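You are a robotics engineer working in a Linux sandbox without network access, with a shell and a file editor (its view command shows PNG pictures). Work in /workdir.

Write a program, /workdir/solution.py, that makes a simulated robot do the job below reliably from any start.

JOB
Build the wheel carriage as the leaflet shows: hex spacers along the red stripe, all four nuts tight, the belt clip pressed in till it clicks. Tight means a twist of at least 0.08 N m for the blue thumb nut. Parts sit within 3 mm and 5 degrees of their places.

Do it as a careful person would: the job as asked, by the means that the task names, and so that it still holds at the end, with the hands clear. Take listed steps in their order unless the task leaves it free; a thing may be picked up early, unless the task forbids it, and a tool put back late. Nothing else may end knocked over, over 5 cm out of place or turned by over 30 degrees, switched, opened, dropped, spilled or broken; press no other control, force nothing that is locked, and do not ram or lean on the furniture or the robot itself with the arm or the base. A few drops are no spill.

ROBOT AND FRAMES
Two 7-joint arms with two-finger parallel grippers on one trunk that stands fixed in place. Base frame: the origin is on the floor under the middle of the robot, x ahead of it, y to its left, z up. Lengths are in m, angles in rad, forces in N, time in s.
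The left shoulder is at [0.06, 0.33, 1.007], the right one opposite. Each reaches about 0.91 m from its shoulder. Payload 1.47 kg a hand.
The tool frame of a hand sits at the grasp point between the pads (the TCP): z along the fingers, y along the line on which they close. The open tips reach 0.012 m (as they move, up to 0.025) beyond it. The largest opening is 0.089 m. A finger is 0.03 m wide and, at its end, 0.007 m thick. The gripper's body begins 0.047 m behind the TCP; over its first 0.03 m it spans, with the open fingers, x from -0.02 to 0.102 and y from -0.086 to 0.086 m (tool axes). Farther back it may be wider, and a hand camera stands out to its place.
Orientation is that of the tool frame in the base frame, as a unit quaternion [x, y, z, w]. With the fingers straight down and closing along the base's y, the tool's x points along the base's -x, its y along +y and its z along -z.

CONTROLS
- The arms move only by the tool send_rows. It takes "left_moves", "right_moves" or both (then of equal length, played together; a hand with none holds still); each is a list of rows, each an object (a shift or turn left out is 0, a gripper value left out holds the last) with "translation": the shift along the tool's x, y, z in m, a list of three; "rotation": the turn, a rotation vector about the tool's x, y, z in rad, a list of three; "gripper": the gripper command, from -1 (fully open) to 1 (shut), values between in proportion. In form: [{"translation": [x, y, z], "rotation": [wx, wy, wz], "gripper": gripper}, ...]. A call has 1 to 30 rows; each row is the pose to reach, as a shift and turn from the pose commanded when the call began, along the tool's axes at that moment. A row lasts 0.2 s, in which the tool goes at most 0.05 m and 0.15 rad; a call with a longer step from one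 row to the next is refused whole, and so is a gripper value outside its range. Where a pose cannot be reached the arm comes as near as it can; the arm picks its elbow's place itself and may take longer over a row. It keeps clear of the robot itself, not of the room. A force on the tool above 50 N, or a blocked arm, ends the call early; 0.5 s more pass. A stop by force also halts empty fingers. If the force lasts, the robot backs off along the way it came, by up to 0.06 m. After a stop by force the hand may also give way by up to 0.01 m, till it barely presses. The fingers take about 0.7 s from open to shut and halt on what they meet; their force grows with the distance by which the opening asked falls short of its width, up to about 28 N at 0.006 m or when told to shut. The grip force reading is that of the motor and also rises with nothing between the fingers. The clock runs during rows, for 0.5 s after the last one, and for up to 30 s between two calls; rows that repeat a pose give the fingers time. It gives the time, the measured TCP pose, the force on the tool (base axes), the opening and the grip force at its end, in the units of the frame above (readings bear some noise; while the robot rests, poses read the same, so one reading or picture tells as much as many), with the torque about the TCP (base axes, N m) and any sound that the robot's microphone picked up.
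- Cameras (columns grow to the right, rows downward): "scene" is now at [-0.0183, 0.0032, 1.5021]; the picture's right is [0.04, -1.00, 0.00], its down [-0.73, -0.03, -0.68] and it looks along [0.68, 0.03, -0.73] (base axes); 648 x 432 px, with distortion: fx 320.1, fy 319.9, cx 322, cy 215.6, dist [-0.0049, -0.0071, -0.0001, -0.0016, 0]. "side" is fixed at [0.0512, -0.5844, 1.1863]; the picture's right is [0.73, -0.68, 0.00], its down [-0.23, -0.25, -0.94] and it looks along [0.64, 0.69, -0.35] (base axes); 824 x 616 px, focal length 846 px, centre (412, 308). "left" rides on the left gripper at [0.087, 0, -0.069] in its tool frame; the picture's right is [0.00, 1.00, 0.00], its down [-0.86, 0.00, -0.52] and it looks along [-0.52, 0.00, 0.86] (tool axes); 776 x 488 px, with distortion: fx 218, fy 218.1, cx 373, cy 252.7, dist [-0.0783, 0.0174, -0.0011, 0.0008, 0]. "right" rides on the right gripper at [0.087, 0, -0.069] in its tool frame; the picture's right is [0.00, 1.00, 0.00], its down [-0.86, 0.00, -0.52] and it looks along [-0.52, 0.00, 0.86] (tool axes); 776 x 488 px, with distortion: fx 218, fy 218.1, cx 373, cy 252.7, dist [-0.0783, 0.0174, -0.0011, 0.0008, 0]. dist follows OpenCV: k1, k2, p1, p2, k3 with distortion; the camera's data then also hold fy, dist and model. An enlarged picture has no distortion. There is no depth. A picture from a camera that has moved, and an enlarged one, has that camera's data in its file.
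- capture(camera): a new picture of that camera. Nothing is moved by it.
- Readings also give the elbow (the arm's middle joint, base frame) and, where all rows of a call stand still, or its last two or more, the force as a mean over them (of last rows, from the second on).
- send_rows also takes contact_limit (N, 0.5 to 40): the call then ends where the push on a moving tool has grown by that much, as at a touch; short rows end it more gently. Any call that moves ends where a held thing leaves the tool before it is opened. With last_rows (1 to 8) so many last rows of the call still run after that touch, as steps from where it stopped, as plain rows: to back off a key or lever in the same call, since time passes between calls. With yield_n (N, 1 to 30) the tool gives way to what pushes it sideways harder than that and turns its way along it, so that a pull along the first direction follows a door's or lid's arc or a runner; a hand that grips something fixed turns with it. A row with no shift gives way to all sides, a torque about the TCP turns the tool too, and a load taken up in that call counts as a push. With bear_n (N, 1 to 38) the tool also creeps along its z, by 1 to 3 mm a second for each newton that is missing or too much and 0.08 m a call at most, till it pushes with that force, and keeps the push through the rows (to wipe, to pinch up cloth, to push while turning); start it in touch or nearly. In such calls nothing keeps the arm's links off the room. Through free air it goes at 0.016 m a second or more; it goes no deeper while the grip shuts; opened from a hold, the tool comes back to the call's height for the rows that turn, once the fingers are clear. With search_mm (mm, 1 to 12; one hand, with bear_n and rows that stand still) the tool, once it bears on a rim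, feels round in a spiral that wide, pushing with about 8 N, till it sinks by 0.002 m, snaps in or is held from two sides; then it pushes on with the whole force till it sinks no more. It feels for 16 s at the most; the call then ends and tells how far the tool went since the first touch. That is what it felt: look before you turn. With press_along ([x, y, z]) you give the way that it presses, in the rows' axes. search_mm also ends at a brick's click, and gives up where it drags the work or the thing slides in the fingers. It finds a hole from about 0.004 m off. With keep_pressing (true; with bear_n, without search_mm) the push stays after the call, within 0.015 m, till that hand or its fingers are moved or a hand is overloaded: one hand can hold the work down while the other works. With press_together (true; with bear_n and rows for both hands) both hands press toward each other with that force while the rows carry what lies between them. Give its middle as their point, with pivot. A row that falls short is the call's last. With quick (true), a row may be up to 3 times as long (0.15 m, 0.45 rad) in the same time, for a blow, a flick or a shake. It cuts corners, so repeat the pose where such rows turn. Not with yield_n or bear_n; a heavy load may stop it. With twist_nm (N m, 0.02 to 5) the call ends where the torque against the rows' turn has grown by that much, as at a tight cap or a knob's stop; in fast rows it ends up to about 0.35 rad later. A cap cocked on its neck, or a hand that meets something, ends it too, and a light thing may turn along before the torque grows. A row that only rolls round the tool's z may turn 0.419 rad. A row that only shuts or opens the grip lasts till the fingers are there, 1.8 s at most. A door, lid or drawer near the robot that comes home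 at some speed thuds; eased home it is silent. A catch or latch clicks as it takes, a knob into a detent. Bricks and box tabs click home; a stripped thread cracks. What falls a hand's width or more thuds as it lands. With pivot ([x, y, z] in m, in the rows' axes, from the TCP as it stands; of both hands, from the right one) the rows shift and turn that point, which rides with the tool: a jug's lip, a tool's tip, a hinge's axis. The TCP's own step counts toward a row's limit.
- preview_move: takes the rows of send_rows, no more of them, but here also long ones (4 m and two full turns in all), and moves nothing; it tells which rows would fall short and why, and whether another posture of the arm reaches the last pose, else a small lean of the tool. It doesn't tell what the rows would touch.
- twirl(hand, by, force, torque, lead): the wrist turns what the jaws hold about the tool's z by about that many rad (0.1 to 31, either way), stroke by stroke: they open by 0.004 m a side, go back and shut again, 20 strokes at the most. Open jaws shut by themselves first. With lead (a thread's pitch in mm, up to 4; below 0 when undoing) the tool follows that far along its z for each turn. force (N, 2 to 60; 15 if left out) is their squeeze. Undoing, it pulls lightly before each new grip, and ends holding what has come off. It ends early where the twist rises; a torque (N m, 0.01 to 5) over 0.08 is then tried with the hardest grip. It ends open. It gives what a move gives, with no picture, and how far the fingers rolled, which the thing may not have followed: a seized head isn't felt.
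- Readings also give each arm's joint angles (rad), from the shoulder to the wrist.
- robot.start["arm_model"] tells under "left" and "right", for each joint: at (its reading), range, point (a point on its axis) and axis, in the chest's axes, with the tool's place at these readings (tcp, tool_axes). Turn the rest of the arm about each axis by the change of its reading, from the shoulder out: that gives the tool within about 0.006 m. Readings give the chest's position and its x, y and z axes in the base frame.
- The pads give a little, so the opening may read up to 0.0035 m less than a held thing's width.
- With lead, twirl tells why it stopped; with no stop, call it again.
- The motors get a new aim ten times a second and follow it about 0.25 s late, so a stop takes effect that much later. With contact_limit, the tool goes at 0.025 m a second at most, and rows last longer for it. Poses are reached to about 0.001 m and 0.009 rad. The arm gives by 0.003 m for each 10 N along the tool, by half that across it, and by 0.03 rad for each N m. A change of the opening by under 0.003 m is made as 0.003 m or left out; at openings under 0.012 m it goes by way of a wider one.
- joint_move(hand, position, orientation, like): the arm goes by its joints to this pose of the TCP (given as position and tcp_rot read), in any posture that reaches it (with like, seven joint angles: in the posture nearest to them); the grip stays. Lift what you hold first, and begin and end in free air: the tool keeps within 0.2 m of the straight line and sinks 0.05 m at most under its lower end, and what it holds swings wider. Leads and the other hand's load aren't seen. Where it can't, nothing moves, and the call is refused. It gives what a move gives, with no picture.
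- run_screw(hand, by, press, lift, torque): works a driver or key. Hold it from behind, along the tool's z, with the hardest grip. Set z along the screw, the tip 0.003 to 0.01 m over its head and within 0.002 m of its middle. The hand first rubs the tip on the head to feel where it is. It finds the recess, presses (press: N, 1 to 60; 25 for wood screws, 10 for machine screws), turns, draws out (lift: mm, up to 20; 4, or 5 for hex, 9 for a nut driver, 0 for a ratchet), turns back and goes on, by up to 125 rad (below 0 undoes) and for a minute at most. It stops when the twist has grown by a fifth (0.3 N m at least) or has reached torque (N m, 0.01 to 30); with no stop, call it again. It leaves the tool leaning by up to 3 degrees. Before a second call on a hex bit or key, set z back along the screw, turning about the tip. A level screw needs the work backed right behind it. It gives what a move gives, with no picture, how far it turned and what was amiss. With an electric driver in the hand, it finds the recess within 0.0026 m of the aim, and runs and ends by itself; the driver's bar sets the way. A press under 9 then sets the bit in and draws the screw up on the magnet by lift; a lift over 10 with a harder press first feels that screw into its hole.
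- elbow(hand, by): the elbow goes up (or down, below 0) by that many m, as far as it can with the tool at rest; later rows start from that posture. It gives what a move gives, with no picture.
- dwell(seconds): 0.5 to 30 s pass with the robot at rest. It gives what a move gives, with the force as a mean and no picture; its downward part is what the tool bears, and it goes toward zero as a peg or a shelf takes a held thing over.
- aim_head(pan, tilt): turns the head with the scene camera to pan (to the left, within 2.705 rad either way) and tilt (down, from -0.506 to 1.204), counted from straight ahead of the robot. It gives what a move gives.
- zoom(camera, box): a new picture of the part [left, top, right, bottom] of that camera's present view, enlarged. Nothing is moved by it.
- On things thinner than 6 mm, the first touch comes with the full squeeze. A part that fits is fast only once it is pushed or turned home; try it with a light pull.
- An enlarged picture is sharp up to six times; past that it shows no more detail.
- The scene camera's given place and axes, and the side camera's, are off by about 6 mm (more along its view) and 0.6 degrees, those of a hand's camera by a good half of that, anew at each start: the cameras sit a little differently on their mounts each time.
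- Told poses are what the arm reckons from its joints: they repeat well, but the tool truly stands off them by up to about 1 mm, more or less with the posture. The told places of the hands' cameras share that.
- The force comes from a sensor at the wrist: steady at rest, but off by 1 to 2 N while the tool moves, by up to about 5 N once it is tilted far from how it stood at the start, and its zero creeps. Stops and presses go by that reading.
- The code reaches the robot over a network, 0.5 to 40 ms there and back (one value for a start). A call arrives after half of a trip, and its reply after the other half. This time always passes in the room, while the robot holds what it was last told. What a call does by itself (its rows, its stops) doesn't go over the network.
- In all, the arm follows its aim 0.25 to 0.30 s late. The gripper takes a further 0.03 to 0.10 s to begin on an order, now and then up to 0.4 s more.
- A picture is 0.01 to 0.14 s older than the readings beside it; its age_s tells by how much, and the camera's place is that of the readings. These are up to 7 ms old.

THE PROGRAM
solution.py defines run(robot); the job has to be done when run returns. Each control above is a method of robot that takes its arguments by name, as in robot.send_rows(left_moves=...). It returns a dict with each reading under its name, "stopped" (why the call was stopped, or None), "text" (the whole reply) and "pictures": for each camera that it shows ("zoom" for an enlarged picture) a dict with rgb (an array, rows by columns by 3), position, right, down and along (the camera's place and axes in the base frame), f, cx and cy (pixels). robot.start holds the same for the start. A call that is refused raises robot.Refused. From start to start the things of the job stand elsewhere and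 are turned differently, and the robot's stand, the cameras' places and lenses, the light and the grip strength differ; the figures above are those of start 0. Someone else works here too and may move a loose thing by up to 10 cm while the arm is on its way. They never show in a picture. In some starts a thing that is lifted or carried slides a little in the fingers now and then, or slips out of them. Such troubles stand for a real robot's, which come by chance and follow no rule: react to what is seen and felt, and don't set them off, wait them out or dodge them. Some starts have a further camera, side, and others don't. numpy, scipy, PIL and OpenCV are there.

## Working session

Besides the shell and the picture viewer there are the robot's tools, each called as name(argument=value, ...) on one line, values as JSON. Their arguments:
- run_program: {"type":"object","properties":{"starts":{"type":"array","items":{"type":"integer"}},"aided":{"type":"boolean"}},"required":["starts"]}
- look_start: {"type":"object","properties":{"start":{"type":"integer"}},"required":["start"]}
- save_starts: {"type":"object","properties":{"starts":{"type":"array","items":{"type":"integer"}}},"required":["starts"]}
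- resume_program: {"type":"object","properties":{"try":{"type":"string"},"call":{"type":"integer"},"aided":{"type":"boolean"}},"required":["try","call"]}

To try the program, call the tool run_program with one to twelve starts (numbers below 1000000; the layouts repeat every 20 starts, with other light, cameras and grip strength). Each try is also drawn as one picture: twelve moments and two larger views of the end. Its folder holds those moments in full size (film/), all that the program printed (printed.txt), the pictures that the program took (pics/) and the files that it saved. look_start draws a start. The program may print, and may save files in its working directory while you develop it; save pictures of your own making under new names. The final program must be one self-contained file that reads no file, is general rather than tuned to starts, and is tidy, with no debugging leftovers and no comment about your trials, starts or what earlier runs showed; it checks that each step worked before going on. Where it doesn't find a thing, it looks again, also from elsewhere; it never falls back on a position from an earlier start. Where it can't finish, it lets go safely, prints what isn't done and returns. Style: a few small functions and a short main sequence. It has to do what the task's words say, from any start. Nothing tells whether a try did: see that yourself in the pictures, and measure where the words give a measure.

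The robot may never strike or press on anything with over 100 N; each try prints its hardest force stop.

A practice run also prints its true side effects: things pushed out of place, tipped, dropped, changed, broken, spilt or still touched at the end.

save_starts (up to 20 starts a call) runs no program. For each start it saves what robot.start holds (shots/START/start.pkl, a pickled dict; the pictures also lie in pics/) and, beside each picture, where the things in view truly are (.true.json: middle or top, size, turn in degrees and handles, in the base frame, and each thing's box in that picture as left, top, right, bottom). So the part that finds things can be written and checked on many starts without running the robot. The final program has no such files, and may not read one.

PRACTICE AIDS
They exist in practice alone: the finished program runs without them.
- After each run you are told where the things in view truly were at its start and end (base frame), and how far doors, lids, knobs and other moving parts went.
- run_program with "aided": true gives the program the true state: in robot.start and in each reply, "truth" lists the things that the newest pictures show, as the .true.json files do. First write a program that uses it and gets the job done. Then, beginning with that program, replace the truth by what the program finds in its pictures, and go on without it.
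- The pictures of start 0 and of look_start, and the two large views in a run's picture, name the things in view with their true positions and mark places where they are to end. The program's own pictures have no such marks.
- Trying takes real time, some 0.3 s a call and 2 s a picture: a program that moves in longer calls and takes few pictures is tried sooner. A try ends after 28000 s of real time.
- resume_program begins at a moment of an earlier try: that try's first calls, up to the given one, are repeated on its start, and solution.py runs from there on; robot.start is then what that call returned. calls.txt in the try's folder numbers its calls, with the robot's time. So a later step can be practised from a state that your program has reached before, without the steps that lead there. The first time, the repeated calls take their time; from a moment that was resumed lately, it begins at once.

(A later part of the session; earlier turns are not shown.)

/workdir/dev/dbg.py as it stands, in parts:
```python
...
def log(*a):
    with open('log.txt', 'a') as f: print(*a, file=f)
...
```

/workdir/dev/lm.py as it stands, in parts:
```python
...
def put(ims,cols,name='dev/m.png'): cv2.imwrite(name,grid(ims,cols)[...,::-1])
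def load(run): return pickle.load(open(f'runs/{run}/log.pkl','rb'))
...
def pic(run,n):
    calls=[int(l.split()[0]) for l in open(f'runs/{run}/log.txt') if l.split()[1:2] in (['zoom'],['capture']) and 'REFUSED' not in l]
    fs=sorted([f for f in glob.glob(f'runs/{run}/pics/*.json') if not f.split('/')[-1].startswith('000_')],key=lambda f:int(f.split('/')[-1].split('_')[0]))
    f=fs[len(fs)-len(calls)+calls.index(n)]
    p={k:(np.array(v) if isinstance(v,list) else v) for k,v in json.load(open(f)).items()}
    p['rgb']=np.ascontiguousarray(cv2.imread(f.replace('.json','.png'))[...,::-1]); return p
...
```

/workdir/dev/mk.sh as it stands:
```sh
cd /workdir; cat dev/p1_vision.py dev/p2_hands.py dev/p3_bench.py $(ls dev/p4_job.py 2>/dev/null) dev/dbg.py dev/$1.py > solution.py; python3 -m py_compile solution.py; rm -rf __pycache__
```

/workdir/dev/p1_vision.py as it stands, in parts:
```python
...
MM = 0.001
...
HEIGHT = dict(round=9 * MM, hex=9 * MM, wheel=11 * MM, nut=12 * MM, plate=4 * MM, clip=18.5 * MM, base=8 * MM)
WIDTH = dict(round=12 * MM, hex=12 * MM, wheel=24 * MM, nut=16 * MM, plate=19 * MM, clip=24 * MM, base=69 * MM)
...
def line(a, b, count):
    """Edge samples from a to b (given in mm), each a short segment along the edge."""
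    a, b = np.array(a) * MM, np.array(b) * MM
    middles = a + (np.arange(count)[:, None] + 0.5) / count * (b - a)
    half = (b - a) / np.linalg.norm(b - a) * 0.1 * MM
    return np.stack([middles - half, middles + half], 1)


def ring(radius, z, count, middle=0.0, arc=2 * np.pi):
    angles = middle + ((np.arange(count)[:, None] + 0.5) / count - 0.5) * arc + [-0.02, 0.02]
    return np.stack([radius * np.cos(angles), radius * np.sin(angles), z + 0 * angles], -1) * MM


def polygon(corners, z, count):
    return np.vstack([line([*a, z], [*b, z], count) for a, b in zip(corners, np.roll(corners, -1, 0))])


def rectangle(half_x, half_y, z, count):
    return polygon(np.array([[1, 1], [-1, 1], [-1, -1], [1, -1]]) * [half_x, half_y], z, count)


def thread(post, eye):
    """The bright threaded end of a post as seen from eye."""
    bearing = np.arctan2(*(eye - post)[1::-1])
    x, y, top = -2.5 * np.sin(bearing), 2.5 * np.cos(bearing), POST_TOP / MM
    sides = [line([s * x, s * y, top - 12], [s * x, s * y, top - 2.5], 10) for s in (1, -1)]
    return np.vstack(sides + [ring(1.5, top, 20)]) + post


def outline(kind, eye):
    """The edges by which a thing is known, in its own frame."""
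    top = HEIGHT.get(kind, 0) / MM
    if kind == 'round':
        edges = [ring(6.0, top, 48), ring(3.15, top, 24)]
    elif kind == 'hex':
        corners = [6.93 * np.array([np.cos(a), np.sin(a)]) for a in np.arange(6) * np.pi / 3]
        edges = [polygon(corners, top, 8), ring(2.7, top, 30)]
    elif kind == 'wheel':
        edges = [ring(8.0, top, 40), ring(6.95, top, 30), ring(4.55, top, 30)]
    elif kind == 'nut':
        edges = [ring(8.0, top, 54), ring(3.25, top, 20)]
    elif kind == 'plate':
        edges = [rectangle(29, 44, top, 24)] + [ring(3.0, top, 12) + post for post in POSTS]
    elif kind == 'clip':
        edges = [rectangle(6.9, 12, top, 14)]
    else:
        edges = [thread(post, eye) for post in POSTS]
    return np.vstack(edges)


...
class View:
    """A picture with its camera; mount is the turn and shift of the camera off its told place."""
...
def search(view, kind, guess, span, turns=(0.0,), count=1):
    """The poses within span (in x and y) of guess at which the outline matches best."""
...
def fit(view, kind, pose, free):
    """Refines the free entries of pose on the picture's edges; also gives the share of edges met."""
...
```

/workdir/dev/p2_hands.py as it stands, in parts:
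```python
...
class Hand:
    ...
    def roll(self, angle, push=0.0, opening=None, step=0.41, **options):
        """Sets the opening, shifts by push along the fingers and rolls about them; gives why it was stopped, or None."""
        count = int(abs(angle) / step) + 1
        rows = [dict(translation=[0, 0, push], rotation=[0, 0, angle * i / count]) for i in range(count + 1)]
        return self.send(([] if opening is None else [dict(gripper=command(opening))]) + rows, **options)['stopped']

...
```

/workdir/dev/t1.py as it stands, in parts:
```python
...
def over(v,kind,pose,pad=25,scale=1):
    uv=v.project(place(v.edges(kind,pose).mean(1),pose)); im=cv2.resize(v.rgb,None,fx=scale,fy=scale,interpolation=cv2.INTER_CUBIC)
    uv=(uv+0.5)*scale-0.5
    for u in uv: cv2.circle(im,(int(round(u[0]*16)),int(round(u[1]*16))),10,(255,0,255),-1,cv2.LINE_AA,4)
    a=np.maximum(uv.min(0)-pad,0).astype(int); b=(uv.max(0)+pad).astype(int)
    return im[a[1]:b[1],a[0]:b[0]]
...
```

View /workdir/runs/020_start7/film.png

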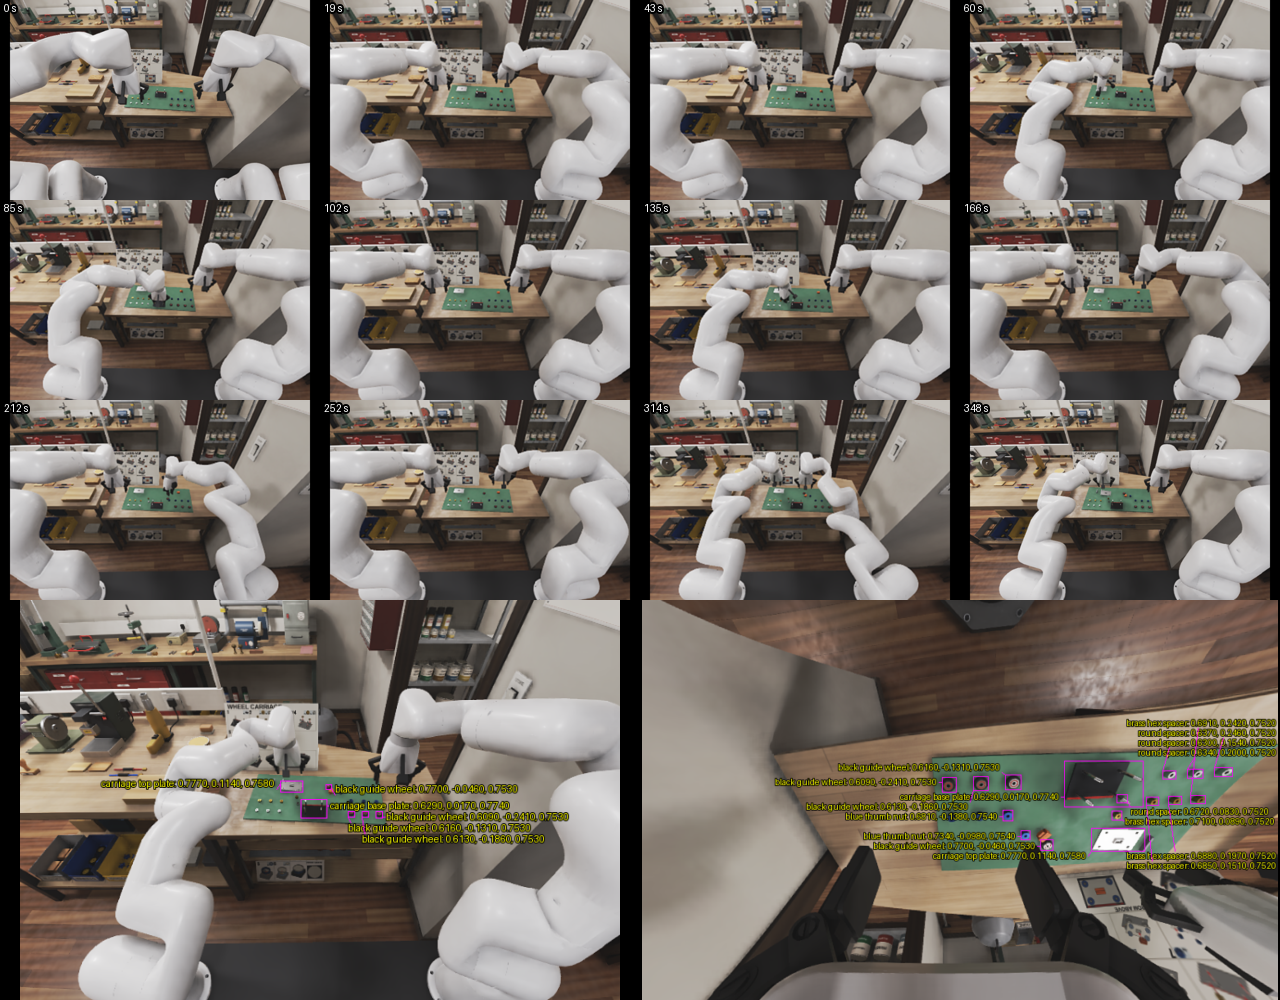

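```bash
cd /workdir; grep -h "out of reach" runs/020_start*/log.txt | cut -c1-700 | sed 's/F \[.*el/el/' | head -12; python3 - <<'P'
import pickle
s=pickle.load(open('/workdir/shots/1/start.pkl','rb'))
m=s['arm_model']
for side in ('left','right'):
    print(side, m[side].keys() if hasattr(m[side],'keys') else '')
    print(m[side])
P
```

```text
88 send_rows left 12  p [730.2, 72.2, 846.2] e [-4.4, 0.2, 0.1] el [0.34, 0.23, 1.04] t 134.6 real 162  {'left hand out of reach, approached as far as the arm can': 'row 9 (row 9: the arm is stretched; short by 0.004 m and 0.0 rad)'}
103 send_rows right 12  p [715.0, -38.7, 848.9] e [0.1, 0.2, -0.3] el [0.33, -0.22, 1.05] t 155.4 real 189  {'right hand out of reach, approached as far as the arm can': 'row 9 (row 9: the arm is stretched; short by 0.003 m and 0.0 rad)'}
132 send_rows right 12  p [724.3, -56.2, 847.0] e [-0.2, 0.0, 0.1] el [0.33, -0.22, 1.05] t 195.3 real 239  {'right hand out of reach, approached as far as the arm can': 'row 10 (row 10: the arm is stretched; short by 0.007 m and 0.0 rad)'}
147 send_rows right 12  p [725.8, -60.3, 846.9] e [0.1, 0.1, -0.1] el [0.33, -0.22, 1.05] t 214.2 real 264  {'right hand out of reach, approached as far as the arm can': 'row 6 (row 6: the arm is stretched; short by 0.007 m and 0.0 rad)'}
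163 send_rows right 12  p [740.7, -103.4, 848.5] e [-0.1, 0.2, -0.0] el [0.34, -0.24, 1.05] t 232.6 real 289  {'right hand out of reach, approached as far as the arm can': 'row 8 (row 8: the arm is stretched; short by 0.003 m and 0.0 rad)'}
193 send_rows right 12  p [747.8, -80.9, 847.5] e [-4.8, -3.2, -0.1] el [0.34, -0.23, 1.04] t 269.3 real 342  {'right hand out of reach, approached as far as the arm can': 'row 7 (row 7: the arm is stretched; short by 0.006 m and 0.0 rad)'}
213 send_rows right 19  p [810.9, -41.9, 879.4] e [12.8, -21.3, 0.7] el [0.34, -0.22, 1.04] t 301.4 real 385  {'right hand out of reach, approached as far as the arm can': 'row 13 (row 13: the arm is stretched; short by 0.021 m and 0.035 rad)'}
217 send_rows right 8  p [783.2, -28.1, 850.4] e [4.0, -16.0, 0.6] el [0.33, -0.21, 1.03] t 304.6 real 389  {'right hand out of reach, approached as far as the arm can': 'row 3 (row 3: the arm is stretched; short by 0.026 m and 0.087 rad)'}
89 send_rows left 12  p [732.0, 74.6, 847.3] e [55.5, -0.2, 0.1] el [0.34, 0.22, 1.04] t 140.8 real 162  {'left hand out of reach, approached as far as the arm can': 'row 9 (row 9: the arm is stretched; short by 0.005 m and 0.0 rad)'}
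104 send_rows right 12  p [716.9, -37.2, 850.0] e [-0.0, -0.1, 0.2] el [0.33, -0.21, 1.05] t 163.0 real 189  {'right hand out of reach, approached as far as the arm can': 'row 9 (row 9: the arm is stretched; short by 0.005 m and 0.0 rad)'}
151 send_rows right 12  p [727.7, -63.9, 849.2] e [-150.0, -0.0, 0.1] el [0.33, -0.22, 1.05] t 243.0 real 293  {'right hand out of reach, approached as far as the arm can': 'row 7 (row 7: the arm is stretched; short by 0.005 m and 0.0 rad)'}
166 send_rows right 12  p [736.2, -89.0, 849.2] e [-0.2, 0.3, 0.3] el [0.34, -0.23, 1.04] t 266.6 real 324  {'right hand out of reach, approached as far as the arm can': 'row 7 (row 7: the arm is stretched; short by 0.004 m and 0.0 rad)'}
left dict_keys(['at', 'range', 'point', 'axis', 'slides', 'tcp', 'tool_axes'])
{'at': [0.69569, -0.2166, -0.2344, 2.10103, -0.05253, 1.25192, -2.65918], 'range': [[-3.05433, 3.05433], [-2.02458, 2.05949], [-3.05433, 3.05433], [-0.05236, 3.15905], [-3.05433, 3.05433], [-1.65806, 3.10669], [-3.05433, 3.05433]], 'point': [[0.06, 0.33, 0.0], [0.06, 0.33, 0.0], [0.0117, 0.3704, 0.2862], [0.0578, 0.3477, 0.2971], [0.3692, 0.189, 0.2632], [0.3692, 0.189, 0.2632], [0.4365, 0.1537, 0.1662]], 'axis': [[0.0, 0.0, -1.0], [0.6409, 0.7676, 0.0], [0.165, -0.1377, -0.9766], [0.4493, 0.892, -0.0499], [-0.8409, 0.4411, 0.3135], [0.4645, 0.8856, 0.0], [0.0001, -0.0001, 1.0]], 'slides': [False, False, False, False, False, False, False], 'tcp': [0.4364, 0.1537, 0.0164], 'tool_axes': [[-1.0, 0.0006, 0.0001], [0.0006, 1.0, 0.0001], [-0.0001, 0.0001, -1.0]]}
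right dict_keys(['at', 'range', 'point', 'axis', 'slides', 'tcp', 'tool_axes'])
{'at': [1.65719, -0.75608, -0.97738, 1.93173, -0.60842, 1.6736, -2.37784], 'range': [[-3.05433, 3.05433], [-2.02458, 2.05949], [-3.05433, 3.05433], [-0.05236, 3.15905], [-3.05433, 3.05433], [-1.65806, 3.10669], [-3.05433, 3.05433]], 'point': [[0.06, -0.33, 0.0], [0.06, -0.33, 0.0], [0.0773, -0.5303, 0.2132], [0.1189, -0.5053, 0.2333], [0.3911, -0.3063, 0.3315], [0.3911, -0.3063, 0.3315], [0.4459, -0.2538, 0.2344]], 'axis': [[0.0, 0.0, 1.0], [-0.9963, -0.0862, 0.0], [0.0592, -0.6836, 0.7275], [-0.6091, 0.5527, 0.5688], [0.719, 0.6875, 0.1019], [-0.6911, 0.7228, 0.0003], [-0.0007, -0.0003, -1.0]], 'slides': [False, False, False, False, False, False, False], 'tcp': [0.4458, -0.2539, 0.0846], 'tool_axes': [[-1.0, 0.0007, 0.0007], [0.0007, 1.0, -0.0003], [-0.0007, -0.0003, -1.0]]}
```

```bash
cd /workdir; grep -h "out of reach" runs/020_start7/log.txt | cut -c1-900 | sed 's/F \[.*el \[/el [/' | tail -6; grep -c "out of reach" runs/019_start*/log.txt; python3 - <<'P'
import sys; sys.path.insert(0,'dev')
from lm import *
ims=[pic('020_start7',n)['rgb'] for n in (185,187,192,217)]+[pic('020_start10',n)['rgb'] for n in (218,222)]
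put(ims,2,'dev/m1.png')
P
```

```text
151 send_rows right 12  p [727.7, -63.9, 849.2] e [-150.0, -0.0, 0.1] el [0.33, -0.22, 1.05] t 243.0 real 293  {'right hand out of reach, approached as far as the arm can': 'row 7 (row 7: the arm is stretched; short by 0.005 m and 0.0 rad)'}
166 send_rows right 12  p [736.2, -89.0, 849.2] e [-0.2, 0.3, 0.3] el [0.34, -0.23, 1.04] t 266.6 real 324  {'right hand out of reach, approached as far as the arm can': 'row 7 (row 7: the arm is stretched; short by 0.004 m and 0.0 rad)'}
195 send_rows right 11  p [729.1, -49.6, 868.5] e [-3.0, -7.0, -0.2] el [0.33, -0.2, 0.98] t 306.2 real 383  {'right hand out of reach, approached as far as the arm can': 'row 3 (row 3: joint 4 at its end (1 is at the shoulder); short by 0.018 m and 0.017 rad)'}
197 send_rows right 14  p [728.0, -51.5, 870.8] e [-3.1, -6.4, -0.2] el [0.33, -0.2, 0.98] t 307.2 real 384  {'right hand out of reach, approached as far as the arm can': 'row 2 (row 2: joint 4 at its end (1 is at the shoulder); short by 0.015 m and 0.0 rad)'}
216 send_rows right 10  p [766.7, -33.6, 848.7] e [7.3, -11.3, 0.3] el [0.33, -0.21, 1.05] t 335.2 real 423  {'right hand out of reach, approached as far as the arm can': 'row 4 (row 4: the arm is stretched; short by 0.027 m and 0.07 rad)', 'stops so far': '1, the hardest at 60 N'}
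222 send_rows left 18  p [838.4, 116.7, 876.7] e [-8.5, -21.9, -0.4] el [0.35, 0.25, 1.04] t 345.7 real 433  {'left hand out of reach, approached as far as the arm can': 'row 13 (row 13: the arm is stretched; short by 0.022 m and 0.035 rad)', 'stops so far': '1, the hardest at 60 N'}
runs/019_start3/log.txt:0
runs/019_start4/log.txt:0
runs/019_start5/log.txt:0
runs/019_start6/log.txt:0
```

View /workdir/dev/m1.png

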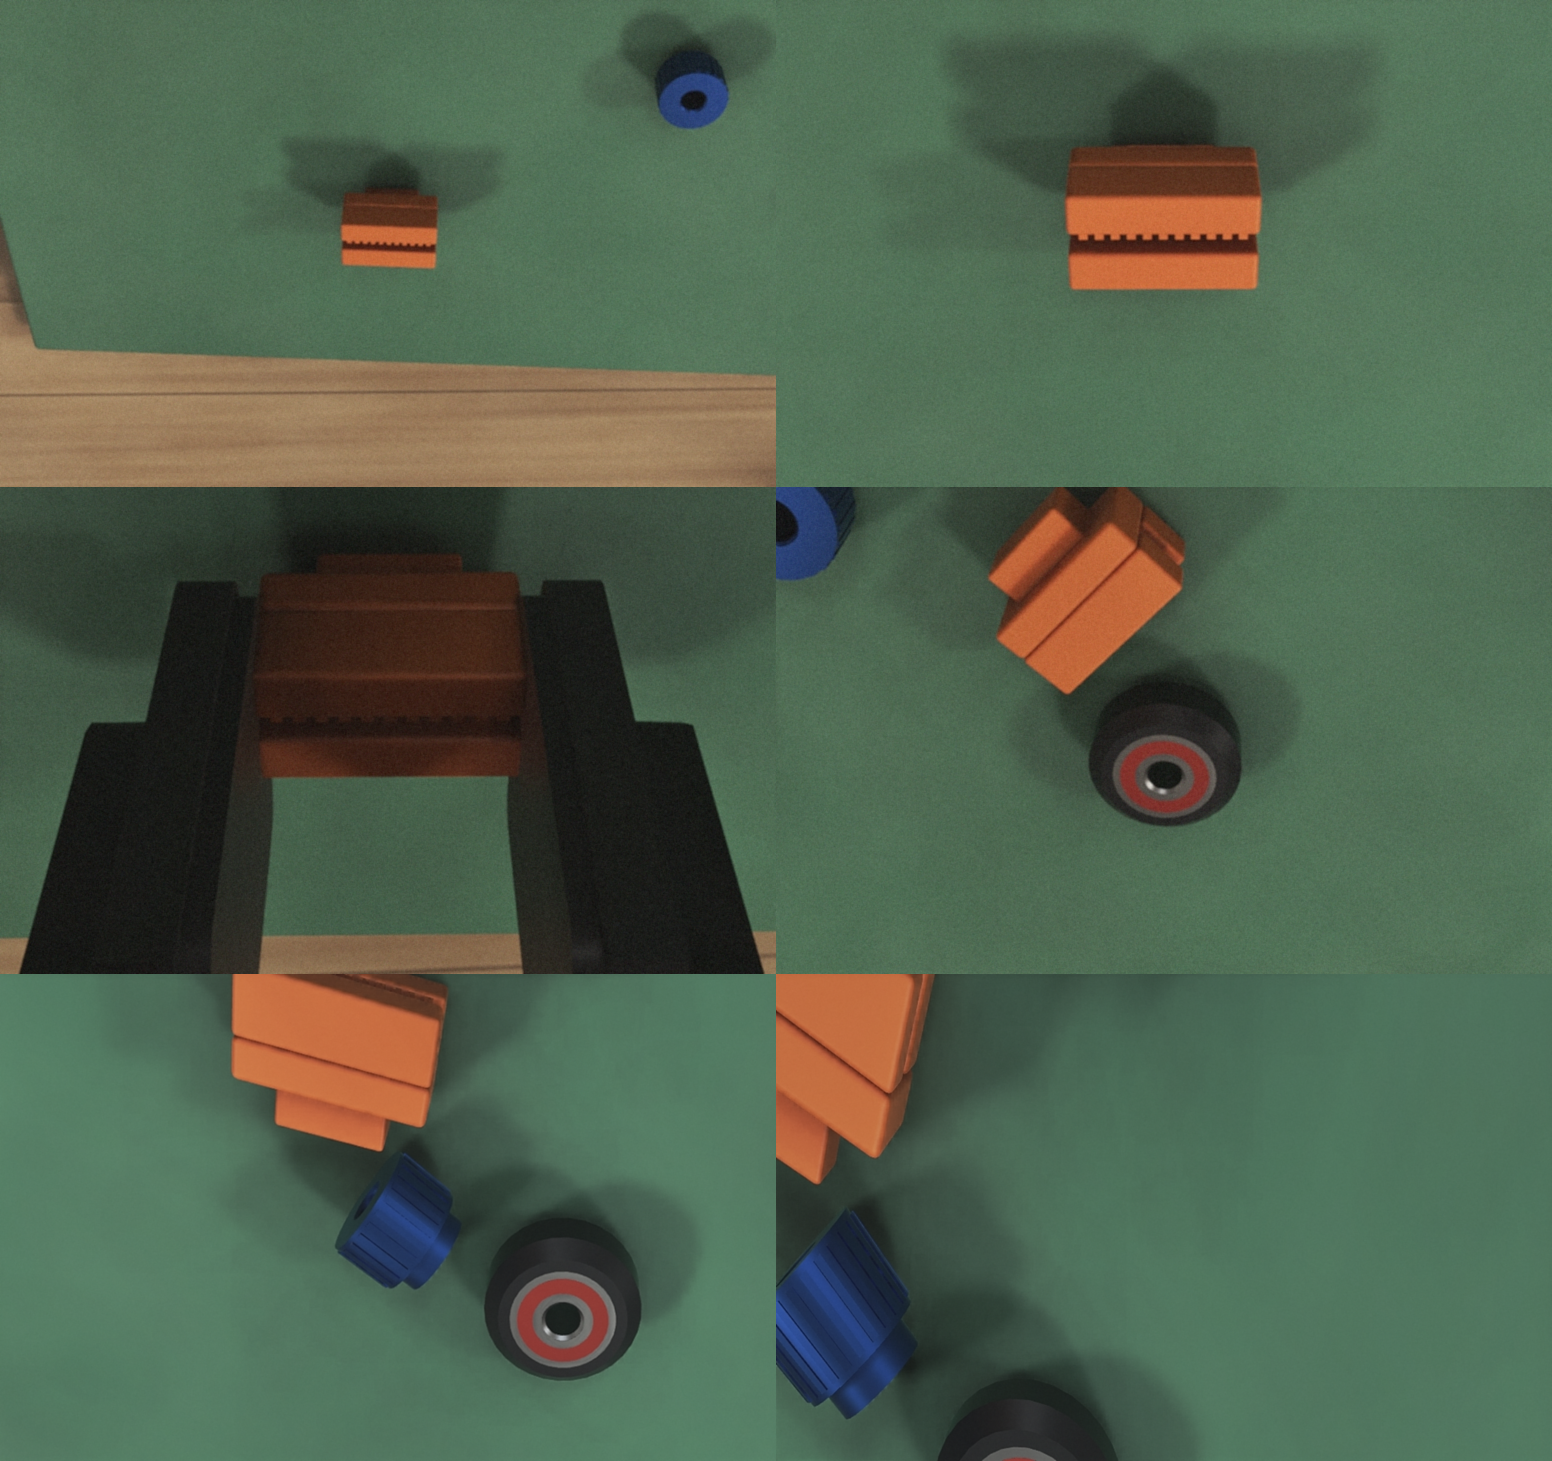

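```bash
cd /workdir; python3 - <<'P'
import sys,re,json,glob; sys.path.insert(0,'dev')
import numpy as np
from scipy.spatial.transform import Rotation as R
run='019_start5'
L=[l for l in open(f'runs/{run}/log.txt') if l[0].isdigit()]
calls=[int(l.split()[0]) for l in L if l.split()[1] in ('zoom','capture')]
fs=sorted([f for f in glob.glob(f'runs/{run}/pics/*.json') if not f.split('/')[-1].startswith('000_')],key=lambda f:int(f.split('/')[-1].split('_')[0]))
fs=fs[len(fs)-len(calls):]
last={}; out=[]
for l in L:
    w=l.split(); n=int(w[0])
    if w[1] in('send_rows','joint_move'):
        m=re.search(r' p (\[.*?\]) e (\[.*?\])',l); last[w[2]]=(np.array(eval(m[1])),np.array(eval(m[2])),n)
    elif w[1]=='zoom' and w[2]=='right':
        p,e,k=last['right']; A=R.from_euler('ZYX',e,degrees=True).as_matrix()@np.diag([-1.,1,-1])
        j=json.load(open(fs[calls.index(n)]))
        out.append([n,n-k,*(A.T@(np.array(j['position'])*1e3-p))])
out=np.array(out); np.set_printoptions(precision=2,suppress=True)
print(out[8:45]); print(out[:,2:].std(0)); print(j)
P
```

```text
[[ 24.     1.    87.42   0.08 -69.31]
 [144.     1.    87.24   0.06 -69.57]
 [145.     2.    87.22   0.06 -69.67]
 [147.     1.    87.32   0.17 -69.15]
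 [148.     2.    87.32   0.17 -69.15]
 [150.     1.    87.22  -0.13 -69.35]
 [152.     1.    87.32  -0.13 -69.35]
 [155.     1.    87.35   0.4  -69.46]
 [156.     2.    87.35   0.4  -69.46]
 [161.     1.    87.1    0.15 -69.25]
 [163.     1.    87.19   0.06 -69.69]
 [164.     2.    87.1    0.16 -69.66]
 [166.     1.    87.26   0.21 -69.4 ]
 [167.     2.    87.26   0.21 -69.4 ]
 [169.     1.    87.18   0.17 -69.45]
 [171.     1.    87.18   0.07 -69.45]
 [174.     1.    86.97   0.34 -69.41]
 [175.     2.    86.97   0.34 -69.41]
 [180.     1.    87.38   0.1  -69.52]
 [182.     1.    87.07   0.12 -69.1 ]
 [183.     2.    86.98   0.23 -69.08]
 [185.     1.    87.46   0.37 -69.2 ]
 [186.     2.    87.46   0.37 -69.2 ]
 [188.     1.    87.36   0.53 -69.51]
 [190.     1.    87.26   0.53 -69.51]
 [193.     1.    87.28   0.02 -69.45]
 [194.     2.    87.38   0.02 -69.45]
 [198.     1.    87.3    0.37 -69.35]
 [199.     2.    87.3    0.37 -69.35]
 [204.     1.    87.31   0.15 -69.55]
 [206.     1.    87.34   0.31 -69.52]
 [207.     2.    87.34   0.31 -69.52]
 [209.     1.    87.1    0.14 -69.46]
 [210.     2.    87.1    0.14 -69.46]
 [213.     1.    86.83  -0.48 -69.5 ]
 [215.     1.    86.83  -0.48 -69.5 ]
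 [218.     1.    86.97   0.26 -69.35]]
[0.18 0.25 0.2 ]
{'position': [0.531, -0.1801, 1.0222], 'right': [0.0019, 1.0, -0.0005], 'down': [0.6992, -0.001, 0.7149], 'along': [0.7149, -0.0017, -0.6992], 'f': 1140.1, 'cx': -685.0, 'cy': 974.7, 'age_s': 0.075}
```

```bash
cd /workdir; rm -rf /tmp/dev_bak2; cp -r dev /tmp/dev_bak2; cat dev/t1.py | head -30; grep -h -B1 "NOTE seated" runs/019_start*/log.txt | grep fit | awk '{print $2, $NF}' | sort | awk '{a[$1]=a[$1]" "$2} END {for (k in a) print k, a[k]}'; grep -h STATE runs/020_start10/log.txt | tail -1 | cut -c1-700
```

```text
import sys,time; sys.path.insert(0,'dev')
from lm import *
from geo0 import truth
from p1_vision import *
np.set_printoptions(precision=2,suppress=True,linewidth=200)
M=pickle.load(open('dev/mounts.pkl','rb'))
def over(v,kind,pose,pad=25,scale=1):
    uv=v.project(place(v.edges(kind,pose).mean(1),pose)); im=cv2.resize(v.rgb,None,fx=scale,fy=scale,interpolation=cv2.INTER_CUBIC)
    uv=(uv+0.5)*scale-0.5
    for u in uv: cv2.circle(im,(int(round(u[0]*16)),int(round(u[1]*16))),10,(255,0,255),-1,cv2.LINE_AA,4)
    a=np.maximum(uv.min(0)-pad,0).astype(int); b=(uv.max(0)+pad).astype(int)
    return im[a[1]:b[1],a[0]:b[0]]
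if __name__=='__main__':
  ims=[]
  for s in (0,5,10):
    L=load(f'005_start{s}'); W,yaw=truth(s)
    for l in L:
        m,dz=M[s,l['hand']]; v=View(l['pic'],m[:6]); kind=l['tag'].split('_')[0]
        if kind in('cal','survey'): continue
        kinds=[kind] if kind!='base' else ['base','posts']
        for k in kinds:
            g=np.r_[l['at']+[0,0,dz-HEIGHT[kind]],yaw]
            if kind=='base': g[2]=0.748+dz
            if kind=='clip': g[1]+=0.01; g[2]=0.748+dz
            t=time.time(); p=search(v,k,g,0.006,(0,))[0]; t1=time.time()
            fr=[0,1] if k in('round','wheel','nut') else [0,1,3]
            p,q=fit(v,k,p,fr); t2=time.time(); p2,q2=fit(v,k,p,fr+[2])
            print(s,l['tag'],k,(p-g)*[1e3,1e3,1e3,57.3],'%.2f'%q,'zfree',(p2-g)*[1e3,1e3,1e3,57.3],'%.2f'%q2,'%.2f %.2f'%(t1-t,t2-t1))
            if s==5 and k in('base','posts','clip'): ims.append(over(v,k,p2))
  put(ims,4)
hex  0.58 0.62 0.62 0.64 0.65 0.67 0.67 0.67 0.68 0.71 0.72 0.72 0.72 0.72
wheel  0.85 0.85 0.85 0.86 0.86 0.86 0.86 0.86 0.86 0.86 0.86 0.86 0.86 0.86 0.87 0.87
round  0.67 0.68 0.72 0.74 0.75 0.75 0.76 0.76 0.79 0.79 0.81
plate  0.81
STATE [[0.7103169307112693, 0.006726275384426161, 0.7480000000000002], [0.6254903752025485, 0.013790209872609325, 0.747949060638922, -0.08319103603504059], [([0.0026856646159739415, 0.0049586421966863765, 0.0012444426002619913, -0.00026256780967270915, 0.0003944127948642226, 0.003138006430787416], 0.7472519537598878, None), ([-0.007617344073665562, 0.0007419054827158529, 0.003482505922771366, 0.0026949978502109548, 0.003982016537597181, -0.002798371274822356], 0.7476856678214018, None)]]
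```

```bash
cd /workdir; python3 - <<'P'
import re
s=open('dev/p1_vision.py').read()
a=s.index("def polygon("); b=s.index("def thread(")
s=s[:a]+'''def disc(radius, count=36):
    angles = np.arange(count) * 2 * np.pi / count
    return radius * np.c_[np.cos(angles), np.sin(angles)]


def box(half_x, half_y):
    return np.array([[1, 1], [-1, 1], [-1, -1], [1, -1]]) * [half_x, half_y]


def polygon(corners, z, pitch):
    return np.vstack([line([*a, z], [*b, z], round(np.linalg.norm(b - a) / pitch))
                      for a, b in zip(corners, np.roll(corners, -1, 0))])


def prism(section, *heights):
    return np.vstack([np.c_[section, np.full(len(section), z)] for z in heights])


def fallen(kind, tip, roll):
    """The convex pieces (mm, the main one first) of a part rolled about its axis and tipped toward -x."""
    pieces = dict(round=[prism(disc(6), 0, 9)], hex=[prism(disc(6.93, 6), 0, 9)],
                  wheel=[np.vstack([prism(disc(12), 2.5, 8.5), prism(disc(9.7), 0, 11)])],
                  nut=[prism(disc(8), 3.5, 12), prism(disc(5.75), 0, 3.5)],
                  clip=[prism(box(7, 12), 5, 18.5), prism(box(4, 7), 0, 5)])[kind]
    pieces = [Rotation.from_euler('zy', [roll, -tip], degrees=True).apply(piece) for piece in pieces]
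    return [piece - [*pieces[0].mean(0)[:2], pieces[0][:, 2].min()] for piece in pieces]


# The ways in which a dropped part comes to rest.
FALLEN = {'round on its side': fallen('round', 90, 0), 'hex on its side': fallen('hex', 90, 30),
          'wheel on its side': fallen('wheel', 90, 0), 'nut on its side': fallen('nut', 90, 0),
          'nut upside down': fallen('nut', 180, 0), 'clip on its side': fallen('clip', 90, 0),
          'clip on its end': fallen('clip', 90, 90), 'clip upside down': fallen('clip', 180, 0)}
HEIGHT.update({rest: np.vstack(pieces)[:, 2].max() * MM for rest, pieces in FALLEN.items()})
WIDTH.update({rest: np.ptp(np.vstack(pieces)[:, :2], axis=0).max() * MM for rest, pieces in FALLEN.items()})


def silhouette(piece, eye, z):
    """The rim of a convex piece as seen from eye, cast on the level z."""
    rays = piece - eye / MM
    cast = eye[:2] / MM + rays[:, :2] * (z - eye[2] / MM) / rays[:, 2:]
    return polygon(cv2.convexHull(cast.astype(np.float32))[:, 0], z, 0.7)


'''+s[b:]
s=s.replace('''    if kind == 'round':
        edges''','''    if kind in FALLEN:
        edges = [silhouette(piece, eye, top) for piece in FALLEN[kind]]
    elif kind == 'round':
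        edges''')
s=s.replace('''        corners = [6.93 * np.array([np.cos(a), np.sin(a)]) for a in np.arange(6) * np.pi / 3]
        edges = [polygon(corners, top, 8), ring(2.7, top, 30)]''','''        edges = [polygon(disc(6.93, 6), top, 0.87), ring(2.7, top, 30)]''')
s=s.replace("rectangle(29, 44, top, 24)","polygon(box(29, 44), top, 3)").replace("rectangle(6.9, 12, top, 14)","polygon(box(6.9, 12), top, 1.3)")
s=s.replace('''def ring(radius, z, count, middle=0.0, arc=2 * np.pi):
    angles = middle + ((np.arange(count)[:, None] + 0.5) / count - 0.5) * arc + [-0.02, 0.02]''','''def ring(radius, z, count):
    angles = np.arange(count)[:, None] * 2 * np.pi / count + [-0.02, 0.02]''')
open('dev/p1_vision.py','w').write(s)
P
cat > dev/t8.py <<'P'
import sys,time; sys.path.insert(0,'dev')
from lm import *
from p1_vision import *
from t1 import over
np.set_printoptions(precision=2,suppress=True,linewidth=200)
def lastS(run):
    return eval([l for l in open(f'runs/{run}/log.txt') if l.startswith('STATE')][-1][6:])
def view(run,n,h):
    m,f,_=lastS(run)[2][h]; return View(pic(run,n),np.array(m)),f
if __name__=='__main__':
  ims=[]
  for run,n,kind,xy in (('020_start10',218,'nut',(.751,-.053)),('020_start10',220,'nut',(.751,-.053)),('020_start10',224,'nut',(.703,-.029)),('020_start9',197,'nut',(.693,-.091)),('020_start9',125,'nut',(.681,-.084)),('020_start10',218,'clip',(.730,-.05)),('020_start7',217,'clip',(.748,-.05)),('020_start7',187,'clip',(.776,-.172))):
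    v,f=view(run,n,1)
    res=[]
    for sh in [kind]+[k for k in FALLEN if k.startswith(kind)]:
        t=time.time()
        g=search(v,sh,np.r_[xy,f,0],0.012,np.radians(np.arange(0,360,10)))[0]
        g=search(v,sh,g,0.002,np.radians(np.arange(-6,7,3)))[0]
        p,q=fit(v,sh,g,[0,1,3]); res.append((q,sh,p))
        print(run,n,sh,p*[1e3,1e3,1e3,57.3],'%.2f'%q,'%.2f s'%(time.time()-t))
    q,sh,p=max(res,key=lambda r:r[0]); ims.append(over(v,sh,p,40,2)[:490,:490])
  put(ims,4)
P
python3 dev/t8.py
```

```text
020_start10 218 nut [747.68 -51.77 747.69 -37.65] 0.23 0.30 sTraceback (most recent call last):
  File "/workdir/dev/t8.py", line 17, in <module>
    g=search(v,sh,np.r_[xy,f,0],0.012,np.radians(np.arange(0,360,10)))[0]
      ~~~~~~^^^^^^^^^^^^^^^^^^^^^^^^^^^^^^^^^^^^^^^^^^^^^^^^^^^^^^^^^^
  File "/workdir/dev/p1_vision.py", line 177, in search
    rim, reach = int(np.abs(traces).max() / cell) + 2, np.ceil(np.ones(2) * span / cell).astype(int)
                     ~~~~~~^^^^^^^^
ValueError: setting an array element with a sequence. The requested array has an inhomogeneous shape after 1 dimensions. The detected shape was (36,) + inhomogeneous part.
```

View /workdir/dev/m.png

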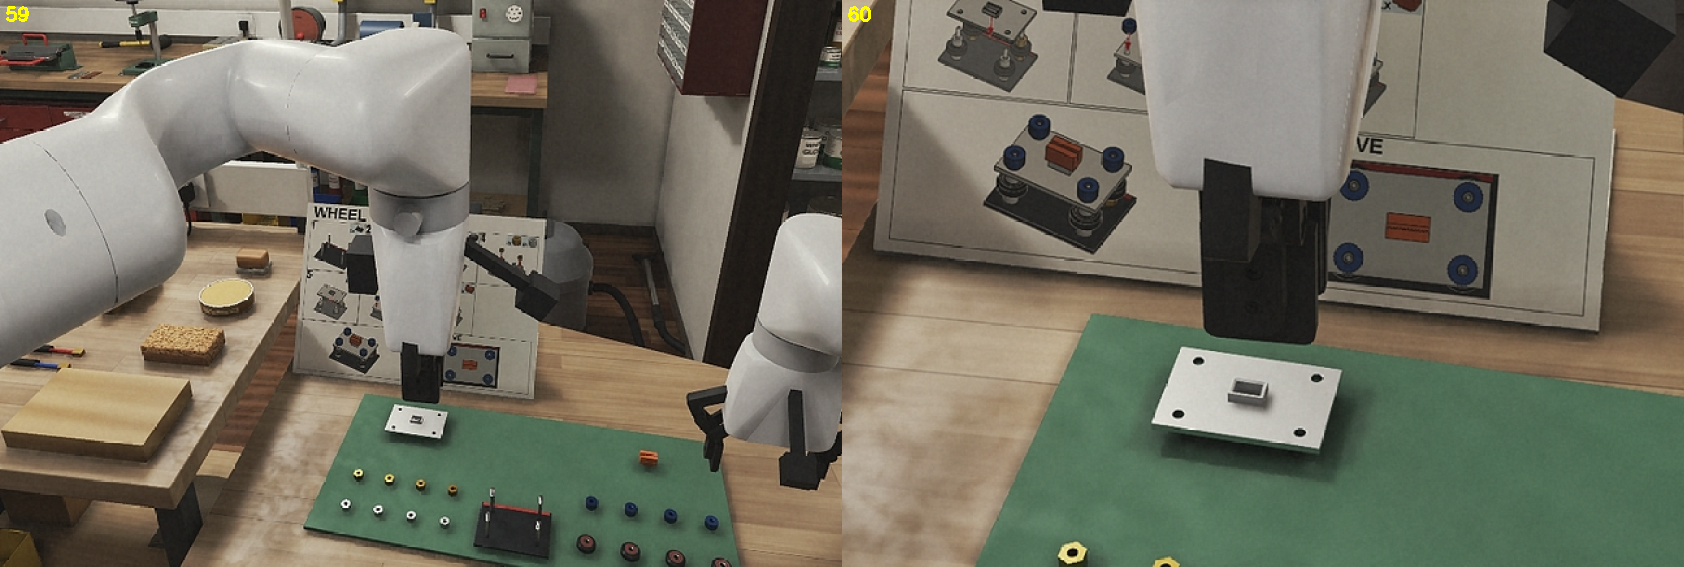

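```bash
cd /workdir; sed -i 's/int(np.abs(traces).max() \/ cell)/int(abs(np.vstack(traces)).max() \/ cell)/' dev/p1_vision.py; python3 dev/t8.py
```

```text
020_start10 218 nut [747.68 -51.77 747.69 -37.65] 0.23 0.31 s
020_start10 218 nut on its side [750.06 -53.55 747.69 231.93] 0.54 0.49 s
020_start10 218 nut upside down [752.02 -54.05 747.69  -8.89] 0.15 0.47 s
020_start10 220 nut [748.62 -52.93 747.69  17.01] 0.27 0.30 s
020_start10 220 nut on its side [749.2  -53.91 747.69  48.65] 0.48 0.62 s
020_start10 220 nut upside down [751.44 -52.87 747.69  37.66] 0.20 0.59 s
020_start10 224 nut [698.58 -30.04 747.69 102.97] 0.15 0.30 s
020_start10 224 nut on its side [702.53 -30.64 747.69 105.53] 0.60 0.53 s
020_start10 224 nut upside down [703.84 -29.8  747.69  32.49] 0.23 0.52 s
020_start9 197 nut [692.35 -91.26 747.87  10.39] 0.47 0.40 s
020_start9 197 nut on its side [693.14 -91.03 747.87 182.6 ] 0.25 0.56 s
020_start9 197 nut upside down [694.36 -91.38 747.87  -6.41] 0.64 0.54 s
020_start9 125 nut [672.73 -88.76 747.87 126.01] 0.86 0.17 s
020_start9 125 nut on its side [672.83 -88.49 747.87 207.33] 0.40 0.34 s
020_start9 125 nut upside down [674.47 -88.07 747.87   2.98] 0.49 0.55 s
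020_start10 218 clip [723.79 -57.66 747.69 168.82] 0.48 0.42 s
020_start10 218 clip on its side [725.64 -58.5  747.69 349.09] 0.38 0.49 s
020_start10 218 clip on its end [722.33 -52.31 747.69  78.68] 0.28 0.57 s
020_start10 218 clip upside down [730.78 -59.62 747.69 168.73] 0.37 0.58 s
020_start7 217 clip [741.91 -57.9  748.99  51.26] 0.62 0.45 s
020_start7 217 clip on its side [744.61 -58.3  748.99 231.21] 0.54 0.62 s
020_start7 217 clip on its end [747.67 -54.92 748.99 231.8 ] 0.32 0.65 s
020_start7 217 clip upside down [745.18 -57.63 748.99  50.57] 0.25 0.65 s
020_start7 187 clip [ 775.97 -172.65  748.99   -3.69] 0.95 0.48 s
020_start7 187 clip on its side [ 779.14 -173.24  748.99  176.41] 0.43 0.77 s
020_start7 187 clip on its end [ 772.14 -167.68  748.99   86.36] 0.29 0.84 s
020_start7 187 clip upside down [ 779.31 -173.4   748.99   -3.45] 0.44 0.78 s
```

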